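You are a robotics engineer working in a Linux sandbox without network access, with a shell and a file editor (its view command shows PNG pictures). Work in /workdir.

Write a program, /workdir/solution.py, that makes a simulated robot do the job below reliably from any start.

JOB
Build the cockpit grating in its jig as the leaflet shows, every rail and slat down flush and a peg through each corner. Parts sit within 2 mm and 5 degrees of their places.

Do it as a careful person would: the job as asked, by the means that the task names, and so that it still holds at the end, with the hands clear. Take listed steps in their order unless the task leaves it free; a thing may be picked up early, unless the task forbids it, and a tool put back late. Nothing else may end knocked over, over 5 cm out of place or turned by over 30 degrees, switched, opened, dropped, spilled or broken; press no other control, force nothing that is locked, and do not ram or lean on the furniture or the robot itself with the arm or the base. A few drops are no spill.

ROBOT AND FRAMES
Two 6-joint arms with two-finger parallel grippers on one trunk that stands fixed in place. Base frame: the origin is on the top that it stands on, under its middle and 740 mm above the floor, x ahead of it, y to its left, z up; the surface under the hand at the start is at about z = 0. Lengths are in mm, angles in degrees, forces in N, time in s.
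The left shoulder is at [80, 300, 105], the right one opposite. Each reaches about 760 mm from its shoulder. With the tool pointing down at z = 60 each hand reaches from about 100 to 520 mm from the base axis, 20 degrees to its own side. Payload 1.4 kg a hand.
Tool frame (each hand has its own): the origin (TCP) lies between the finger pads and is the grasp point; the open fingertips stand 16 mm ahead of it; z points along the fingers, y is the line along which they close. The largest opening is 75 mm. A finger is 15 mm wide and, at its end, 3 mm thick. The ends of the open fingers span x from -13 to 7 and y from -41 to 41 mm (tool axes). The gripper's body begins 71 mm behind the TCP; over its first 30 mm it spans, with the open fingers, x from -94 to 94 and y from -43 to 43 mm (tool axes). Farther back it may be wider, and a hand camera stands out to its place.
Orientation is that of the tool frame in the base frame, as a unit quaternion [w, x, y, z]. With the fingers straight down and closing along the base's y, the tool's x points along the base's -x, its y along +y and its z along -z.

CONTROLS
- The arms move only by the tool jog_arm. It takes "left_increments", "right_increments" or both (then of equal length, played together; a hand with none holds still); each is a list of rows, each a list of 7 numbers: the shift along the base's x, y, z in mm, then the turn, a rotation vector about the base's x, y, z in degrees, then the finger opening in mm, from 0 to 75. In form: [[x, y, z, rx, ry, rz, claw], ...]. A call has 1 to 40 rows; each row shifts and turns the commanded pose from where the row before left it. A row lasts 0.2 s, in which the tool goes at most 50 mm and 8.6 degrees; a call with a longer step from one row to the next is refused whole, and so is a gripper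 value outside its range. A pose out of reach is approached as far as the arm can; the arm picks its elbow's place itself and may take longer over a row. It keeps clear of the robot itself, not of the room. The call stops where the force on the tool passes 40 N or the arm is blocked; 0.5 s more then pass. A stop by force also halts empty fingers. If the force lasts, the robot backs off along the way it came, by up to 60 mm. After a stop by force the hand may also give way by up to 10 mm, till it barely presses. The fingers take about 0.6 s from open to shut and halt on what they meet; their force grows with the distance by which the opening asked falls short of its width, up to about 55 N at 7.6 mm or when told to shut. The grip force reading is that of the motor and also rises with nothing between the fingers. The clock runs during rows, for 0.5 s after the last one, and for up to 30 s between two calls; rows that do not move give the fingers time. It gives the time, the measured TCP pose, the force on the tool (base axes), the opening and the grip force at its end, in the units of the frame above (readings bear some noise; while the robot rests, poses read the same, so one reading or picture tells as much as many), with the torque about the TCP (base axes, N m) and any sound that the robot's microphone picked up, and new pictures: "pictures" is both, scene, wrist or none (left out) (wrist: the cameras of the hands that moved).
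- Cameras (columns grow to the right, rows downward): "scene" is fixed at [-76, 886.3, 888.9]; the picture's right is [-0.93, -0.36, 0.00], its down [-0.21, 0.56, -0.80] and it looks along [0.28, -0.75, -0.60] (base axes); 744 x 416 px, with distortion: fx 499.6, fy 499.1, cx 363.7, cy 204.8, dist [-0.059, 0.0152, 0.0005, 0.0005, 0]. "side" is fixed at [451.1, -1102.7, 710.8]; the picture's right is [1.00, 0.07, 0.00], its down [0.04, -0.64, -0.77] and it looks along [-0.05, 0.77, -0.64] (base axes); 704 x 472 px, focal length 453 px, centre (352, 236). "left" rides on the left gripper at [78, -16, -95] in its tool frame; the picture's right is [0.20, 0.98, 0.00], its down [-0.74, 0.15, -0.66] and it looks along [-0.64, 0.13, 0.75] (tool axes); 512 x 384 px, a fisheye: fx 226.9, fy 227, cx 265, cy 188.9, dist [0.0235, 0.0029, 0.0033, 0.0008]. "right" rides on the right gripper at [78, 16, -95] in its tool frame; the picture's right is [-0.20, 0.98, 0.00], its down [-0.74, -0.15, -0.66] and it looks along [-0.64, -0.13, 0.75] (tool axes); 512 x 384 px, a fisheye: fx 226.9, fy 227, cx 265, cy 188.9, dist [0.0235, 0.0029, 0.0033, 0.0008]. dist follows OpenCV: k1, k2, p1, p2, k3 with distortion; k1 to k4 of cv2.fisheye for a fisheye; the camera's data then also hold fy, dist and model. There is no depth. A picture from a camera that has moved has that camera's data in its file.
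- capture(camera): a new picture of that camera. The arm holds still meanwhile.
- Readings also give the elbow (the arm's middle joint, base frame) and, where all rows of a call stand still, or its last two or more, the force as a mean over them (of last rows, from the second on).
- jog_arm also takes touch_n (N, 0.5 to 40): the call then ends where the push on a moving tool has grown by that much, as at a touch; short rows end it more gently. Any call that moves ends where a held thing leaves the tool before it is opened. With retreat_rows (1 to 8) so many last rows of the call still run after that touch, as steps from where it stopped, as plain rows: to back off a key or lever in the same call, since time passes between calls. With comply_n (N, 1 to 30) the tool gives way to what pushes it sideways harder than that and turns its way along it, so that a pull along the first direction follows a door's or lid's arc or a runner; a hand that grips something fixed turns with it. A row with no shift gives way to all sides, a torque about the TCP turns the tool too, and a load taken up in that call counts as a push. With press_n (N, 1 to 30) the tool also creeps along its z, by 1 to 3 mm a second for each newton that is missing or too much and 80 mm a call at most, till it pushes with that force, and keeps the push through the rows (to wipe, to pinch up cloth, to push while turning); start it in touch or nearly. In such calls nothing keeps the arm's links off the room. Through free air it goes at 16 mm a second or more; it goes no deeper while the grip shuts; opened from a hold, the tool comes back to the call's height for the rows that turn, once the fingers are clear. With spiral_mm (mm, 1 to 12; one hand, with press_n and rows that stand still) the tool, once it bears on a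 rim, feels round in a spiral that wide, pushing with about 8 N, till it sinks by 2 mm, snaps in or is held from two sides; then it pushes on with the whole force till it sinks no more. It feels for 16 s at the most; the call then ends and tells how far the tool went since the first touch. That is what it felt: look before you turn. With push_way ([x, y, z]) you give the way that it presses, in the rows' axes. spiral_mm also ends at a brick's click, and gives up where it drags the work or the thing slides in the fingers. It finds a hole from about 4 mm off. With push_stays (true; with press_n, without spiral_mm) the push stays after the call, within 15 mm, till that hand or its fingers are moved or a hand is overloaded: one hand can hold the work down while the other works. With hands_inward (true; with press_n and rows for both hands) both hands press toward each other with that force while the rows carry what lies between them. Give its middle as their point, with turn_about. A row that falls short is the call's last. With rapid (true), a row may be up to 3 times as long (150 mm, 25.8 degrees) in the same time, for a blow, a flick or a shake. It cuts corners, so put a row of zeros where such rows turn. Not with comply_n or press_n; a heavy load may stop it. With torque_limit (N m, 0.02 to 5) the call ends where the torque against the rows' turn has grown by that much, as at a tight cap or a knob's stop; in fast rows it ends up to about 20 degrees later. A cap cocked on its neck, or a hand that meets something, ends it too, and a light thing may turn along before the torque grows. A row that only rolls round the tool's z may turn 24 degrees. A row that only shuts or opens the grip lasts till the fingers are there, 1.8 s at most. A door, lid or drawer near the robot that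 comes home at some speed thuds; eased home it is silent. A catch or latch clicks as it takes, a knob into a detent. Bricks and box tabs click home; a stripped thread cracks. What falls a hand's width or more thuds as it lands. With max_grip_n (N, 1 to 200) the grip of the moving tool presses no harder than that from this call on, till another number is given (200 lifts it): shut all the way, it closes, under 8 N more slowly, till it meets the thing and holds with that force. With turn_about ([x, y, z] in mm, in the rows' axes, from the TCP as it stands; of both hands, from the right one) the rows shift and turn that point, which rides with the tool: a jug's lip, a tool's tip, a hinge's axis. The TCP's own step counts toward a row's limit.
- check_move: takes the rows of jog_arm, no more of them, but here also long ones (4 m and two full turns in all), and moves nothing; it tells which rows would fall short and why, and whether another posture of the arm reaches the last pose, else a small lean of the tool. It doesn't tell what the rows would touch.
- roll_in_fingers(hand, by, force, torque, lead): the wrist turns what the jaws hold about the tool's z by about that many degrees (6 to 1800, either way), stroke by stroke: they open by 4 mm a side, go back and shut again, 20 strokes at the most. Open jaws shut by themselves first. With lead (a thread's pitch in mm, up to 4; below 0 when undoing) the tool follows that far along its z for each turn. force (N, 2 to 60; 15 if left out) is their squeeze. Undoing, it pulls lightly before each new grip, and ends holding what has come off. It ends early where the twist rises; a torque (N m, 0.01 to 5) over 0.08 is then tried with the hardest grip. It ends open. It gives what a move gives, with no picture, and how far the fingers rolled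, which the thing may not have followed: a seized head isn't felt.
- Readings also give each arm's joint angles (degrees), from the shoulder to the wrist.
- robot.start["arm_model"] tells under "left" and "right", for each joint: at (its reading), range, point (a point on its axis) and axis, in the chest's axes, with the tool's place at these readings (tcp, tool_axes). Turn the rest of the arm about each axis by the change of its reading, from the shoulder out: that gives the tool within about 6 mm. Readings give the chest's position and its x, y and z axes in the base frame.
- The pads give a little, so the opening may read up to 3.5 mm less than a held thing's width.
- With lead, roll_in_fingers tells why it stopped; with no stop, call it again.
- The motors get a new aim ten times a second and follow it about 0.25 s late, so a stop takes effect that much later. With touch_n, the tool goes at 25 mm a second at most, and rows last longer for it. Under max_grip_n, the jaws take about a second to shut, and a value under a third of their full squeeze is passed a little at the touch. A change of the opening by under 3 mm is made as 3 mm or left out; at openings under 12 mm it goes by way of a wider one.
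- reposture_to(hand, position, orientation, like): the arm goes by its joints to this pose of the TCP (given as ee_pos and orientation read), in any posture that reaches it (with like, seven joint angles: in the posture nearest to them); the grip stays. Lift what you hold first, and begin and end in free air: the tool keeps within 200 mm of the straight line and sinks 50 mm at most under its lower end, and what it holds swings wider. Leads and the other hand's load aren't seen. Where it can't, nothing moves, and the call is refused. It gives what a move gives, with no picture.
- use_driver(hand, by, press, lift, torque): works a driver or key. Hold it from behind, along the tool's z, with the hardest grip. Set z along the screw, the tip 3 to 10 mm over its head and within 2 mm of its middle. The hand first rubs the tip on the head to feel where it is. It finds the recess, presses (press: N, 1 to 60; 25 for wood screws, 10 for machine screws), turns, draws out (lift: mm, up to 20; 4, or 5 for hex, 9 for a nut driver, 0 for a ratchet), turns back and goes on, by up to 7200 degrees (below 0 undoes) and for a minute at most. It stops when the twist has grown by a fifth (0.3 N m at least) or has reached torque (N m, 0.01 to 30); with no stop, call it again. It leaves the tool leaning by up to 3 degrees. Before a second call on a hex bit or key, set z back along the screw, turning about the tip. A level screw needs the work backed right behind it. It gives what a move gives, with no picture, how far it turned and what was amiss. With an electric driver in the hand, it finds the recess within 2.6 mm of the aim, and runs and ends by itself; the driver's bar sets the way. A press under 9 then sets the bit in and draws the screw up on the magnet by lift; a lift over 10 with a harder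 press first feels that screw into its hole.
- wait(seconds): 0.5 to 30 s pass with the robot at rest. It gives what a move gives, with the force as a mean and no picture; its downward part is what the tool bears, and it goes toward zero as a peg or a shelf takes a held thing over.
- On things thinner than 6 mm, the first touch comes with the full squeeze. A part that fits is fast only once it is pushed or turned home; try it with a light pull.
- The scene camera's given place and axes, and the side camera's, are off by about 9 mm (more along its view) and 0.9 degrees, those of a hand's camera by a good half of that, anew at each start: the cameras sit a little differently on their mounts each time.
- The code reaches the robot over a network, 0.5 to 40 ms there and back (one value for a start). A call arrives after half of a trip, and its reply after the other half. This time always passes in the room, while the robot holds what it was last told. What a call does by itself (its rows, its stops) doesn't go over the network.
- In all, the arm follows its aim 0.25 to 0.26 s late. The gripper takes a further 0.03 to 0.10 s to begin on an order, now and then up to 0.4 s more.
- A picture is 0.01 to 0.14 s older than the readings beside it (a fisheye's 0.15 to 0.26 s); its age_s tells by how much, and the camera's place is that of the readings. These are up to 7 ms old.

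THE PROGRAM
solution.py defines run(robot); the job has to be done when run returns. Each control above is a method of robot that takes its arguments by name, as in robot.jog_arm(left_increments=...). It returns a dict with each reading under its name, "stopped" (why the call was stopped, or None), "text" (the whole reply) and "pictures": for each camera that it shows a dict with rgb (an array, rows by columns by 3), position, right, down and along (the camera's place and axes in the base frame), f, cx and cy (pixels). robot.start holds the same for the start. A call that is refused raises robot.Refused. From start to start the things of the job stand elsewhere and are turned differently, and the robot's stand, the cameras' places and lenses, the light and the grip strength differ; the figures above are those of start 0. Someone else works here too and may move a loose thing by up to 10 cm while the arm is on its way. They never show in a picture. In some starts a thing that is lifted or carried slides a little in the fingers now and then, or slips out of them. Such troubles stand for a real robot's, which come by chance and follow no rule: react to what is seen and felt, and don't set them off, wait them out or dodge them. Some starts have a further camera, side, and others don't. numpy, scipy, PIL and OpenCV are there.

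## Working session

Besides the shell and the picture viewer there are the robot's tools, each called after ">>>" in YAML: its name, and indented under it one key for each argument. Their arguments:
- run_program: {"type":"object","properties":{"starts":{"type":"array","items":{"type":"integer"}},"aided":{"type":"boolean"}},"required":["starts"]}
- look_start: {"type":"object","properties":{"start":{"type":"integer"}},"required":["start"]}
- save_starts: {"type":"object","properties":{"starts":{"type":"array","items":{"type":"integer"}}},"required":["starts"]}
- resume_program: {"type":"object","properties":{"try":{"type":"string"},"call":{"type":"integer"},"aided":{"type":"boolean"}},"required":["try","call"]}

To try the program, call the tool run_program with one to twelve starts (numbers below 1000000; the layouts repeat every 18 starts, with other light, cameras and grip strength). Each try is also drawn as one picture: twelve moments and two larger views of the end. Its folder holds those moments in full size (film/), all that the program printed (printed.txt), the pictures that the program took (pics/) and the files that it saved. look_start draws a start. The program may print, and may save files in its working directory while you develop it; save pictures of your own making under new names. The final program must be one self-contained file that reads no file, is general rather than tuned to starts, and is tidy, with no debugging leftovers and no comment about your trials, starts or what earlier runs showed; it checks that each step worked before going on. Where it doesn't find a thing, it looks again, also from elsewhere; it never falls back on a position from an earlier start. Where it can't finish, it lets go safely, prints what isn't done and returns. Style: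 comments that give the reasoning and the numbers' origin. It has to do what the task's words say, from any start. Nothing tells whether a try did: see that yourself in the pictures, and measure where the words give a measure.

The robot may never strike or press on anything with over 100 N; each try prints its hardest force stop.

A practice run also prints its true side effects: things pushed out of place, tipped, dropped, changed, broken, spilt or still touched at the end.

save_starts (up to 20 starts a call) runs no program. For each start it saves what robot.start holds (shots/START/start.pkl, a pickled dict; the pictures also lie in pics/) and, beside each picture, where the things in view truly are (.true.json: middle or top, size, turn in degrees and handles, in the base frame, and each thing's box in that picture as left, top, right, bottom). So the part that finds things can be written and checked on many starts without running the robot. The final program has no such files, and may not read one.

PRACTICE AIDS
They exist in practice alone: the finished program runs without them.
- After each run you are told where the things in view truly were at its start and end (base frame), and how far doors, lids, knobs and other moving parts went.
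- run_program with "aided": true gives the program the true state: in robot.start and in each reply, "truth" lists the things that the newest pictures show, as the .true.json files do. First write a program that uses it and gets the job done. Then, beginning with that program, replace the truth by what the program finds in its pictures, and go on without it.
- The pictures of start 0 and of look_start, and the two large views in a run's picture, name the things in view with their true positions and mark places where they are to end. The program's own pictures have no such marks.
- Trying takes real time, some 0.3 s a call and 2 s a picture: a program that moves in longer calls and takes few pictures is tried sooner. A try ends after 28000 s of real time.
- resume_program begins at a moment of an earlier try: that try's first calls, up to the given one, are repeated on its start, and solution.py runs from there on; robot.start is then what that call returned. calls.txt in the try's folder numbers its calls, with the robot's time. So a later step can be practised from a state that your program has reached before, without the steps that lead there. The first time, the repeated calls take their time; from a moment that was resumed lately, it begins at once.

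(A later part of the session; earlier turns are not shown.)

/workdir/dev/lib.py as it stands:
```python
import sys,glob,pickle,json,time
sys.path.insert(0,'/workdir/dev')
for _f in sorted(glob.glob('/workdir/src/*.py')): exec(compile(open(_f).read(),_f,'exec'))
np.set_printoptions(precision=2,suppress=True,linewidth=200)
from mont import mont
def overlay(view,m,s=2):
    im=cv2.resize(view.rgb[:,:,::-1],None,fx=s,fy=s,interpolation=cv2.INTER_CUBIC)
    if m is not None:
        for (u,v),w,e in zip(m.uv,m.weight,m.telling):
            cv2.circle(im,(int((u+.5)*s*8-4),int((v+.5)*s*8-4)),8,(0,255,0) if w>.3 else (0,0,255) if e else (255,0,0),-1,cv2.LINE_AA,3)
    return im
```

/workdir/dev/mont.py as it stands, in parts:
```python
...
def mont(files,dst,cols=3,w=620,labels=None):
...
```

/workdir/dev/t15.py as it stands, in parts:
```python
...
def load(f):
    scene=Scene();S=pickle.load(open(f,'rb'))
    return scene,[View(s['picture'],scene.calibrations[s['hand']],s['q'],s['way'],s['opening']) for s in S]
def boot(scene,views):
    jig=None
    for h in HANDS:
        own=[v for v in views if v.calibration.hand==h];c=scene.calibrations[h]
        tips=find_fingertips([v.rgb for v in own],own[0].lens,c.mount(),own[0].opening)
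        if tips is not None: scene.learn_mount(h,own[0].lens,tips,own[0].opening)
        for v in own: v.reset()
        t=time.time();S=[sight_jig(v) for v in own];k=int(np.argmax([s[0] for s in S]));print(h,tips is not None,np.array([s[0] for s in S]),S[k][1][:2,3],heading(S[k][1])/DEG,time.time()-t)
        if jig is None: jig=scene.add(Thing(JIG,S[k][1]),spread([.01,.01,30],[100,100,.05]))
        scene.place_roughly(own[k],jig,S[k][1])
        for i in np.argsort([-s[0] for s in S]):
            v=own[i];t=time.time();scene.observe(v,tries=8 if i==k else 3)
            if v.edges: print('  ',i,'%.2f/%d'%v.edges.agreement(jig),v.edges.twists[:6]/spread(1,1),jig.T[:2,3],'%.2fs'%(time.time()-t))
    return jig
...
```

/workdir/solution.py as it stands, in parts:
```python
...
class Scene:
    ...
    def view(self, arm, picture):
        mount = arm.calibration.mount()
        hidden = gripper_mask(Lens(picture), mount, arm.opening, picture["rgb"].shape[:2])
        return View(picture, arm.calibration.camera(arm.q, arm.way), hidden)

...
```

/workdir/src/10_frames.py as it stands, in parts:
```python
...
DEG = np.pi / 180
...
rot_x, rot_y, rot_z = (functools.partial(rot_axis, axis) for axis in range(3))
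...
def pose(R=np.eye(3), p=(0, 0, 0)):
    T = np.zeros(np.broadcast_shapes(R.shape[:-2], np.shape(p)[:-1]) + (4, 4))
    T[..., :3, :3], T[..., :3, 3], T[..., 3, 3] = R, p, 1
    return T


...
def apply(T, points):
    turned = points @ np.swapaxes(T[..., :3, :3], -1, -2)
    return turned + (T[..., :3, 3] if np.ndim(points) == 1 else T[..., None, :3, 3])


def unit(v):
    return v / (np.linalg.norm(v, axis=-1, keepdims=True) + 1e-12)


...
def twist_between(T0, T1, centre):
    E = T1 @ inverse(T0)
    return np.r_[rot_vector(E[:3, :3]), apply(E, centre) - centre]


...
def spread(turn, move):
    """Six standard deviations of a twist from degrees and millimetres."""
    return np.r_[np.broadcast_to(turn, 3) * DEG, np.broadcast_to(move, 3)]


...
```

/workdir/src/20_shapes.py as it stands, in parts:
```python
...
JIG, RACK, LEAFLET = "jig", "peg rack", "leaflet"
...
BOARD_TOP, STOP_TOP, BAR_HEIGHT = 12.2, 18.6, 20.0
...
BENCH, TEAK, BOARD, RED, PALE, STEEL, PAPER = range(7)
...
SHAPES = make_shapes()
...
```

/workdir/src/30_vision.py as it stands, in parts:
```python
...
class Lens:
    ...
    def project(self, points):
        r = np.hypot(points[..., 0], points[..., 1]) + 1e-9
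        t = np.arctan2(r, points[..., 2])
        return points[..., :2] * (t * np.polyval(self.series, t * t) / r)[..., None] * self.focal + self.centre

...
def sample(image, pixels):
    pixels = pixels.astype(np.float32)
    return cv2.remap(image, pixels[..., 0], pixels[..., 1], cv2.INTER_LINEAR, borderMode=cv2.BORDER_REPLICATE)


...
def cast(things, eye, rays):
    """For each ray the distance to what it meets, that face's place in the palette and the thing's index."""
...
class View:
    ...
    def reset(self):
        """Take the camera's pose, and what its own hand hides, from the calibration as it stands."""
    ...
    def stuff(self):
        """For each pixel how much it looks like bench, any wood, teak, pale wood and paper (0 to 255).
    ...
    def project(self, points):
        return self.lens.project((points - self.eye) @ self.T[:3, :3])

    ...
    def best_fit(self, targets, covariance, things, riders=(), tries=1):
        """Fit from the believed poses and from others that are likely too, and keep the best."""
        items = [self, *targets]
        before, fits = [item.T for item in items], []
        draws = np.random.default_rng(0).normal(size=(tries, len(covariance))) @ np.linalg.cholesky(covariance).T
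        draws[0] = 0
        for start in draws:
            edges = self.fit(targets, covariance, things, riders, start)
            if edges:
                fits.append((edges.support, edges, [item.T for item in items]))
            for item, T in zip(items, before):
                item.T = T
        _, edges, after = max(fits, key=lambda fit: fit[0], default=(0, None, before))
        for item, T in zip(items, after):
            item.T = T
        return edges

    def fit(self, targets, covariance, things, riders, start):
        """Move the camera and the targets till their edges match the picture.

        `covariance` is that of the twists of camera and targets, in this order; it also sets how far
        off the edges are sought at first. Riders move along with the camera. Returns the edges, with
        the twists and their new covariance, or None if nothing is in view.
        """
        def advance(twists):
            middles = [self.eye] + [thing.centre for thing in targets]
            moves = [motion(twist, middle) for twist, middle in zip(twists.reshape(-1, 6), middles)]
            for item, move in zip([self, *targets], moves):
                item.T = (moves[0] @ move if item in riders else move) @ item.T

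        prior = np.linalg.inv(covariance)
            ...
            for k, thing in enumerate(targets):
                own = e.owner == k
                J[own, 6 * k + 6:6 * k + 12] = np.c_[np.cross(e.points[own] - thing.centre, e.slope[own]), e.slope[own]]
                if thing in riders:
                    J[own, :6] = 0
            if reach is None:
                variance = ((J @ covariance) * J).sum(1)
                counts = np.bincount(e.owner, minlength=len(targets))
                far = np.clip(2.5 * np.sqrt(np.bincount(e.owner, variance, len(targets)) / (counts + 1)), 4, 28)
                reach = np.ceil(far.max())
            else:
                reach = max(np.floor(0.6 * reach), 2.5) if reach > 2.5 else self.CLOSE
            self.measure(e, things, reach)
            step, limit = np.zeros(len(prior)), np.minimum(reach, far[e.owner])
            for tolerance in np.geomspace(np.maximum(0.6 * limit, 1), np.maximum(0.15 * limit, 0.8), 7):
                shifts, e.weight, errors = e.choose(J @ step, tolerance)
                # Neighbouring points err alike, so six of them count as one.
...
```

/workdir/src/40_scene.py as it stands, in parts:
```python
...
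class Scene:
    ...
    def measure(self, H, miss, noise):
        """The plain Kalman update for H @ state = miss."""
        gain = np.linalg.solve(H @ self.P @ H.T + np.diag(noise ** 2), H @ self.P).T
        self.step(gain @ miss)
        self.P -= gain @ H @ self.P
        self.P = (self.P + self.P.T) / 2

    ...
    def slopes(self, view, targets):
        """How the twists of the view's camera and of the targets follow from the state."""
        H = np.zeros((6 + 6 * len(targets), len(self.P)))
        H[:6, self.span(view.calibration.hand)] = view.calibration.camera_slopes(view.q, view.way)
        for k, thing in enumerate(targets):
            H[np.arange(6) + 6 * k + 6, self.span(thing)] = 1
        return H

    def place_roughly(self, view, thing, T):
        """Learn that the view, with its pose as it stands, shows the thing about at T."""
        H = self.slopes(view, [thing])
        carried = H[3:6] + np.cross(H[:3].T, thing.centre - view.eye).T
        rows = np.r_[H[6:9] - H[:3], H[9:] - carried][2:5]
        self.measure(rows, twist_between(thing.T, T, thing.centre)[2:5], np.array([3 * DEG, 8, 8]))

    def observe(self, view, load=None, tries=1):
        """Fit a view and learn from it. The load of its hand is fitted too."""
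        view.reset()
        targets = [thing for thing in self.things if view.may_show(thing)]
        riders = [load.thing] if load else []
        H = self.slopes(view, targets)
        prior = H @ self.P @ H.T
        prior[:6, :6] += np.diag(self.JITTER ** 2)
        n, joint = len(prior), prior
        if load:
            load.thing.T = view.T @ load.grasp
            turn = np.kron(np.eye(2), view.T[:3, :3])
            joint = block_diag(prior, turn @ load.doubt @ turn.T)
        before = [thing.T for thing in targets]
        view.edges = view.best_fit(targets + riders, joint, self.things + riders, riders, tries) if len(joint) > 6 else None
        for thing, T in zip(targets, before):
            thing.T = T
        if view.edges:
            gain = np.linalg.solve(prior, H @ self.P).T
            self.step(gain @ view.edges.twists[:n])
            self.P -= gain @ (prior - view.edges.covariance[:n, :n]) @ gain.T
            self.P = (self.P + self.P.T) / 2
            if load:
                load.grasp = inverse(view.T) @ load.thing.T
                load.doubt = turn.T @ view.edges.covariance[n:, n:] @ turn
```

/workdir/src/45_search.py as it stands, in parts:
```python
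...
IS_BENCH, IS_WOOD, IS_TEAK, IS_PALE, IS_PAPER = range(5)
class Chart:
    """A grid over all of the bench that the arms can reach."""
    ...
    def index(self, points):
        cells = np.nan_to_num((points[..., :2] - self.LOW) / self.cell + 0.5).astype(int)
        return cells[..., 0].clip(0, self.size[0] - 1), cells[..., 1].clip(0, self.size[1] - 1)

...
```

View /workdir/dev/a.png

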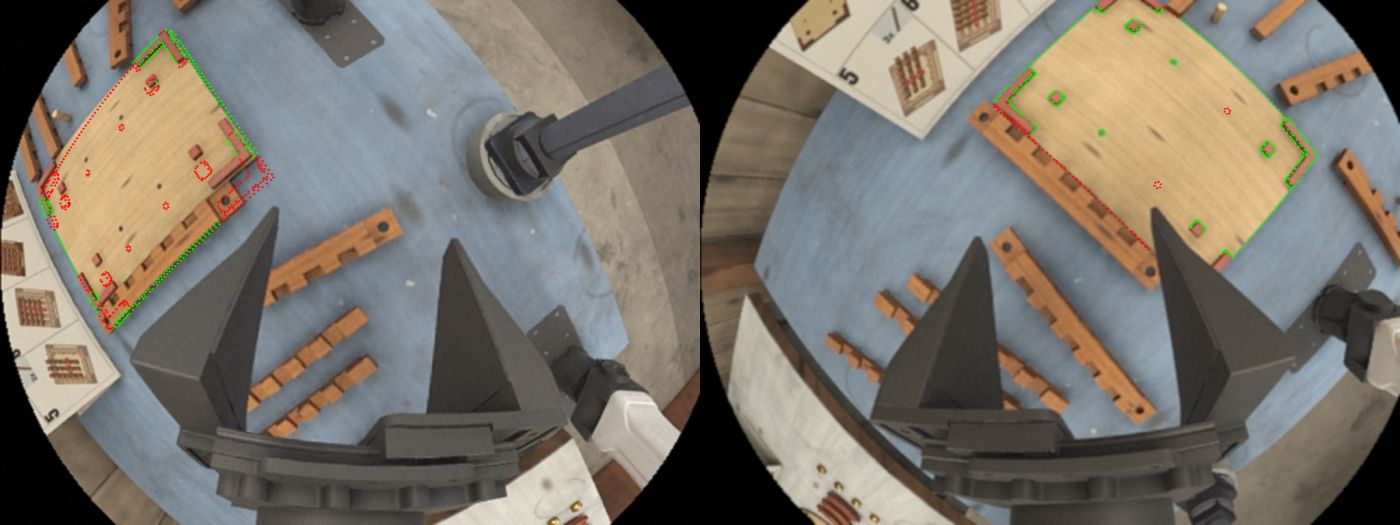

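```bash
cd /workdir && python - <<'E'
s=open('src/30_vision.py').read()
s=s.replace("edges = self.fit(targets, covariance, things, riders, start)","edges = self.fit(targets, covariance, things, riders, start, 2.5 if tries == 1 else 1.0)")
s=s.replace("def fit(self, targets, covariance, things, riders, start):","def fit(self, targets, covariance, things, riders, start, deviations):")
s=s.replace("far = np.clip(2.5 * np.sqrt","far = np.clip(deviations * np.sqrt")
s=s.replace("""it also sets how far
        off the edges are sought at first.""","""the edges are
        sought within so many of its deviations at first.""")
open('src/30_vision.py','w').write(s)
E
cat > dev/t16.py <<'E'
__name__='x';exec(open('/workdir/dev/t15.py').read())
for n in (6,0):
    scene,views=load(f'runs/016_start{n}/survey.pkl');jig=boot(scene,views)
for v in views: scene.observe(v)
for v in views: v.reset()
pickle.dump((scene.P,{h:c.values for h,c in scene.calibrations.items()},jig.T),open('dev/boot0.pkl','wb'))
ims=[]
def card(x,y,yaw,W,H,lean,z0=0):
    T=pose(rot_z(yaw*DEG),(x,y,z0))@pose(rot_y((90-lean)*DEG));u=np.linspace(0,1,30)
    return apply(T,np.concatenate([np.c_[0*u,(u-.5)*W,0*u+h] for h in (0,H)]+[np.c_[0*u,0*u+s*W/2,u*H] for s in (-1,1)]))
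for i in (2,9,12,4):
    v=views[i];im=cv2.resize(v.rgb[:,:,::-1],None,fx=2,fy=2,interpolation=cv2.INTER_CUBIC)
    for p in v.project(card(575,-128,-3,420,297,55)): cv2.circle(im,(int(p[0]*2+1),int(p[1]*2+1)),2,(0,255,0),-1)
    ims.append(im)
mont(ims+[cv2.imread('runs/016_start0/pics/000_side.png')[40:220,400:600],cv2.imread('runs/016_start0/pics/000_scene.png')[60:220,150:350]],'dev/a.png',3,620)
E
python dev/t16.py | head -10
```

```text
left True [0.71 0.   0.   0.84 0.   0.63 0.69] [ 390. -262.] 6.0 0.09883785247802734
   3 0.37/586 [  2.16  -7.6   -1.38  -3.7   -7.   -35.93] [ 422.6  -249.19] 0.85s
   2 0.47/85 [-2.69 -1.42  1.48 -2.14  4.42 -2.25] [ 430.62 -247.55] 0.09s
right True [0.   0.68 0.84 0.   0.67 0.86 0.83] [ 398. -302.] -6.0 0.10787224769592285
   5 0.77/445 [-2.39 -1.77  0.18 -2.72  6.78  1.22] [ 411.1  -274.04] 0.58s
   2 0.72/391 [-3.84  3.11  0.58 22.8   1.71  2.12] [ 409.3  -274.95] 0.21s
   6 0.81/499 [ 0.9  -0.47  0.01 -3.89 -0.62 -2.9 ] [ 407.43 -276.36] 0.19s
   1 0.82/148 [ 0.4  -0.18 -0.09 -0.76 -0.53  0.32] [ 407.01 -276.44] 0.08s
   4 0.21/72 [-0.29 -0.49  0.16  0.66  0.18  0.65] [ 406.66 -276.15] 0.05s
left True [0.58 0.   0.62 0.8  0.65 0.63 0.6 ] [ 382. -166.] 3.0 0.0868227481842041
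```

View /workdir/dev/a.png

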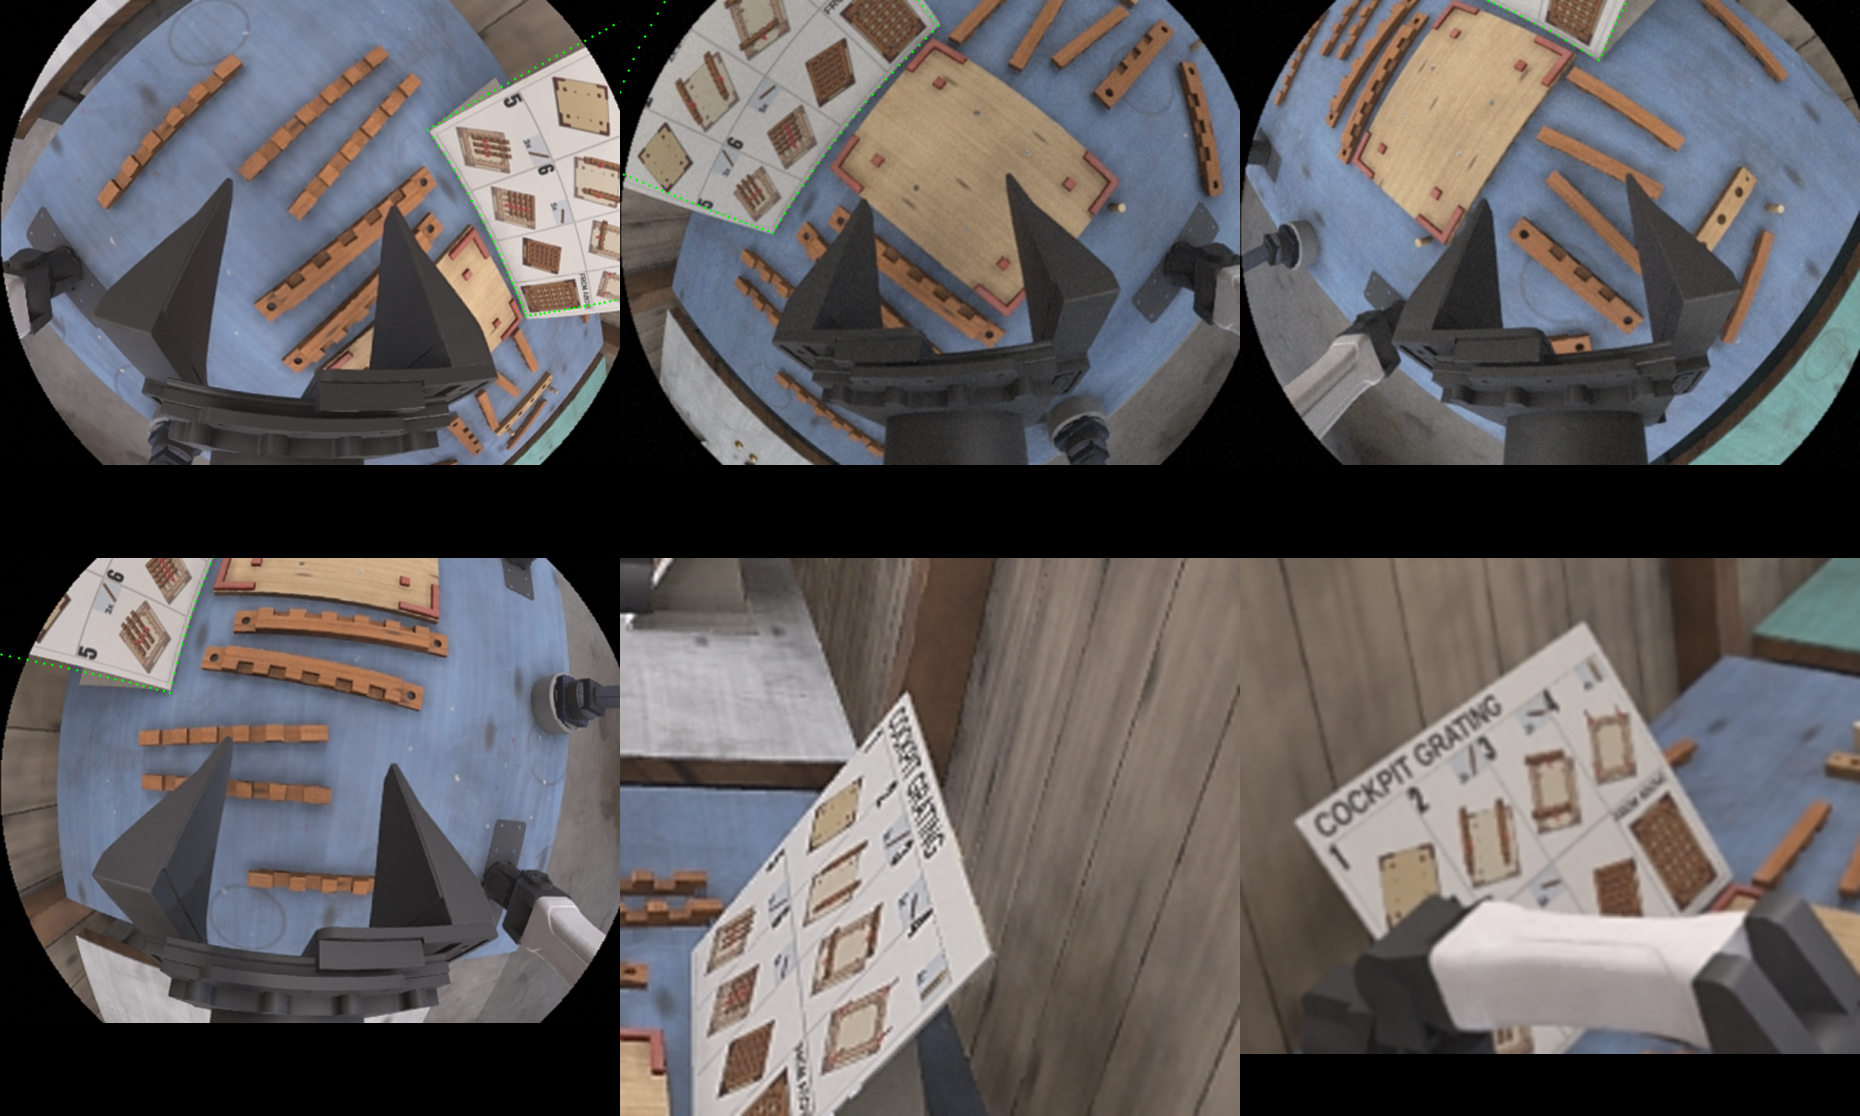

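```bash
cd /workdir && python - <<'E'
s=open('src/40_scene.py').read()
a=s.index("    def place_roughly(");b=s.index("    def observe(")
s=s[:a]+'''    def place_roughly(self, view, thing, T, noise):
        """Learn that the view, with its pose as it stands, shows the thing about at T."""
        H = self.slopes(view, [thing])
        carried = np.r_[H[:3], H[3:6] + np.cross(H[:3].T, thing.centre - view.eye).T]
        self.measure(H[6:] - carried, twist_between(thing.T, T, thing.centre), noise)

'''+s[b:]
open('src/40_scene.py','w').write(s)
s=open('src/45_search.py').read()
s+='''

def align_jig(view, T):
    """Tilt and shift the jig till its board covers the pale pixels, by breeding from the best draws.

    An uncalibrated camera is some degrees off, too far for the edges to be told from their neighbours'.
    """
    points = np.array(list(itertools.product(np.arange(-180, 181, 12), np.arange(-138, 139, 12), [BOARD_TOP + 1])))
    hit, _, _, material = SHAPES[JIG].cast(np.array([0, 0, 1e5]), unit(points - [0, 0, 1e5]))
    on_board = np.full(len(points), -1.0)
    on_board[hit[material == BOARD]] = 1
    pale = cv2.GaussianBlur((view.stuff[IS_PALE] / 127.5 - 1) * (view.free > 3), (0, 0), 1.5).astype(np.float32)
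    rng = np.random.default_rng(0)
    mean, covariance = np.zeros(6), np.diag(spread(5, [15, 15, 30]) ** 2)
    for _ in range(14):
        draws = rng.multivariate_normal(mean, covariance, 300)
        poses = T @ pose(rot_x(draws[:, 0]) @ rot_y(draws[:, 1]) @ rot_z(draws[:, 2]), draws[:, 3:])
        best = np.argsort(sample(pale, view.project(apply(poses, points))) @ -on_board)[:45]
        covariance = (draws[best] - mean).T @ (draws[best] - mean) / len(best)
        mean = draws[best].mean(0)
    return poses[best[0]]
'''
open('src/45_search.py','w').write(s)
s=open('dev/t15.py').read()
s=s.replace("scene.place_roughly(own[k],jig,S[k][1])","t=time.time();T=align_jig(own[k],S[k][1]);print(twist_between(S[k][1],T,T[:3,3])/spread(1,1),time.time()-t);scene.place_roughly(own[k],jig,T,spread(1.5,5))").replace("tries=8 if i==k else 3","tries=4")
open('dev/t15.py','w').write(s)
E
cat > dev/t16.py <<'E'
__name__='x';exec(open('/workdir/dev/t15.py').read())
for n in (6,10,0):
    scene,views=load(f'runs/016_start{n}/survey.pkl');jig=boot(scene,views)
for v in views: scene.observe(v)
for v in views: v.reset()
# rack close-up
ch=Chart(2.5);ims=[]
xs,ys=np.meshgrid(np.arange(330,600,.3),np.arange(-660,-540,.3))
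for i in (8,12,13):
    v=views[i];ims.append(sample(v.rgb[:,:,::-1].copy(),v.project(np.stack([xs,ys,0*xs+20],-1))))
cv2.imwrite('dev/a.png',np.vstack(ims[:1]+ims[2:]))
p=pickle.load(open('shots/0/start.pkl','rb'))['pictures']['side'];R=np.array([p['right'],p['down'],p['along']])
T=pose(rot_z(-3*DEG),(581,-128,0))@pose(rot_y(35*DEG))
c=(apply(T,np.array([[0,-210,0],[0,210,0],[0,-210,297],[0,210,297.]]))-p['position'])@R.T
print((c[:,:2]/c[:,2:]*p['f']+[p['cx'],p['cy']]-[400,40])*3.1+[620,558])
E
python dev/t16.py | cut -c1-110
```

```text
left True [0.71 0.   0.   0.84 0.   0.63 0.69] [ 390. -262.] 6.0 0.1052699089050293
[  0.22   2.15  -5.59   3.53 -28.73 -16.31] 0.2388601303100586
   3 0.75/555 [ 0.64 -0.71 -0.25  0.11 -1.51 -9.13] [ 405.16 -285.32] 0.30s
   2 0.69/87 [-1.17 -0.88  0.8  -1.3   2.16 -0.97] [ 408.33 -285.72] 0.12s
   4 0.79/32 [-0.5  -0.03  0.03 -6.09  0.42  1.86] [ 403.54 -282.33] 0.06s
right True [0.   0.68 0.84 0.   0.67 0.86 0.83] [ 398. -302.] -6.0 0.13198614120483398
[  1.59   4.3    2.89  -0.11  11.36 -11.4 ] 0.2809717655181885
   5 0.77/439 [ 0.68  1.03  0.84  3.04 -1.63 -9.7 ] [ 398.35 -286.4 ] 0.22s
   2 0.73/394 [-2.47  2.2   0.09 14.14  1.14 -0.19] [ 397.87 -286.71] 0.26s
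   6 0.82/497 [ 0.93 -0.26  0.13 -2.17 -0.92 -3.69] [ 396.26 -287.43] 0.25s
   1 0.82/148 [ 0.41 -0.16 -0.12 -0.84 -0.63  0.25] [ 395.79 -287.67] 0.10s
   4 0.23/75 [-0.31 -0.38  0.11  0.4  -0.03  0.37] [ 395.39 -287.6 ] 0.05s
left True [0.61 0.65 0.85 0.   0.76 0.8  0.75] [390. 202.] -3.0 0.10208368301391602
[ -0.18  -0.45   1.36  13.44  -6.28 -10.22] 0.20641827583312988
   2 0.79/460 [  1.06   1.26  -0.12   1.84  -1.74 -10.19] [391.68 202.17] 0.23s
   5 0.76/474 [-2.29  1.88  1.64  2.73  2.81 -0.04] [385.81 207.88] 0.38s
   4 0.79/329 [ 0.63 -0.24 -0.13 -2.48 -1.01  0.51] [383.72 207.49] 0.17s
   6 0.75/456 [-0.05 -0.01  0.02  0.23 -0.04 -0.56] [383.48 207.24] 0.23s
   1 0.71/101 [-0.19 -0.28  0.29 -0.4   0.61  0.23] [383.4 208.2] 0.08s
   0 0.88/133 [ 0.21 -0.05  0.29  0.45 -1.01  0.43] [383.4 208.3] 0.09s
   3 0.89/113 [ 0.06 -0.16 -0.28 -1.15 -0.37 -0.19] [382.63 207.28] 0.09s
right True [0.62 0.   0.63 0.98 0.64 0.68 0.61] [398. 234.] 0.0 0.09017777442932129
[ 2.67  0.49 -0.3  -2.61 -7.39 10.27] 0.19293594360351562
   3 0.82/535 [-0.28 -0.05  0.04  1.25  2.4  -3.97] [385.2 209.4] 0.25s
   5 0.14/156 [ 0.17  0.51  0.2   1.6  -3.   -3.42] [386.22 210.25] 0.13s
   4 0.19/229 [ 0.61 -0.65  0.52 -0.27 -0.23  6.39] [385.77 214.15] 0.13s
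   2 0.78/207 [ 0.72 -0.32 -0.4  -0.35 -0.98  0.09] [385.84 214.22] 0.16s
   6 0.02/80 [ 0.55  0.05 -0.08 -0.1  -2.37 -2.68] [386.01 213.98] 0.06s
left True [0.58 0.   0.62 0.8  0.65 0.63 0.6 ] [ 382. -166.] 3.0 0.07548332214355469
[ 16.19  -8.68   5.62  39.64 -56.51 -59.6 ] 0.15901827812194824
   3 0.13/316 [-0.58 -2.21 -0.24  0.7   1.78 -6.02] [ 387.52 -309.39] 0.15s
   4 0.20/267 [0.1  3.45 0.67 3.42 4.91 2.74] [ 386.   -296.72] 0.13s
   5 0.19/209 [ 0.86  1.03  0.69  0.97 -0.75  0.23] [ 391.52 -291.13] 0.12s
   2 0.21/86 [-1.62 -0.64  0.26 -1.6   1.01  0.07] [ 394.28 -290.29] 0.08s
right True [0.67 0.61 0.77 0.   0.75 0.79 0.75] [ 406. -206.] -3.0 0.09107518196105957
[ -2.75  -1.88   3.98  -3.2    7.58 -21.56] 0.18994569778442383
   5 0.87/496 [  2.12   2.42   1.93   8.01 -10.06 -19.64] [ 374.39 -244.82] 0.23s
   2 0.91/436 [  2.73  -2.1   -1.11 -26.65 -10.16  -6.54] [ 375.68 -235.85] 0.25s
   6 0.79/427 [ 0.62 -0.27 -0.14 -0.53  0.48 -1.98] [ 374.16 -235.66] 0.21s
   4 0.91/300 [-0.04 -0.32 -0.15 -0.47 -1.56  0.71] [ 373.   -237.08] 0.16s
   0 0.75/138 [-0.11 -0.14 -0.38 -0.71  0.3   0.52] [ 372.23 -237.69] 0.09s
   1 0.93/79 [ 0.12  0.04 -0.05 -0.59 -0.04 -0.11] [ 371.99 -238.13] 0.06s
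   3 0.83/98 [ 0.03 -0.23  0.11  0.76  0.3   0.26] [ 371.89 -238.31] 0.07s
[[ 701.41 1252.51]
 [ 698.65  955.91]
 [1021.9   986.57]
 [ 931.98  719.15]]
```

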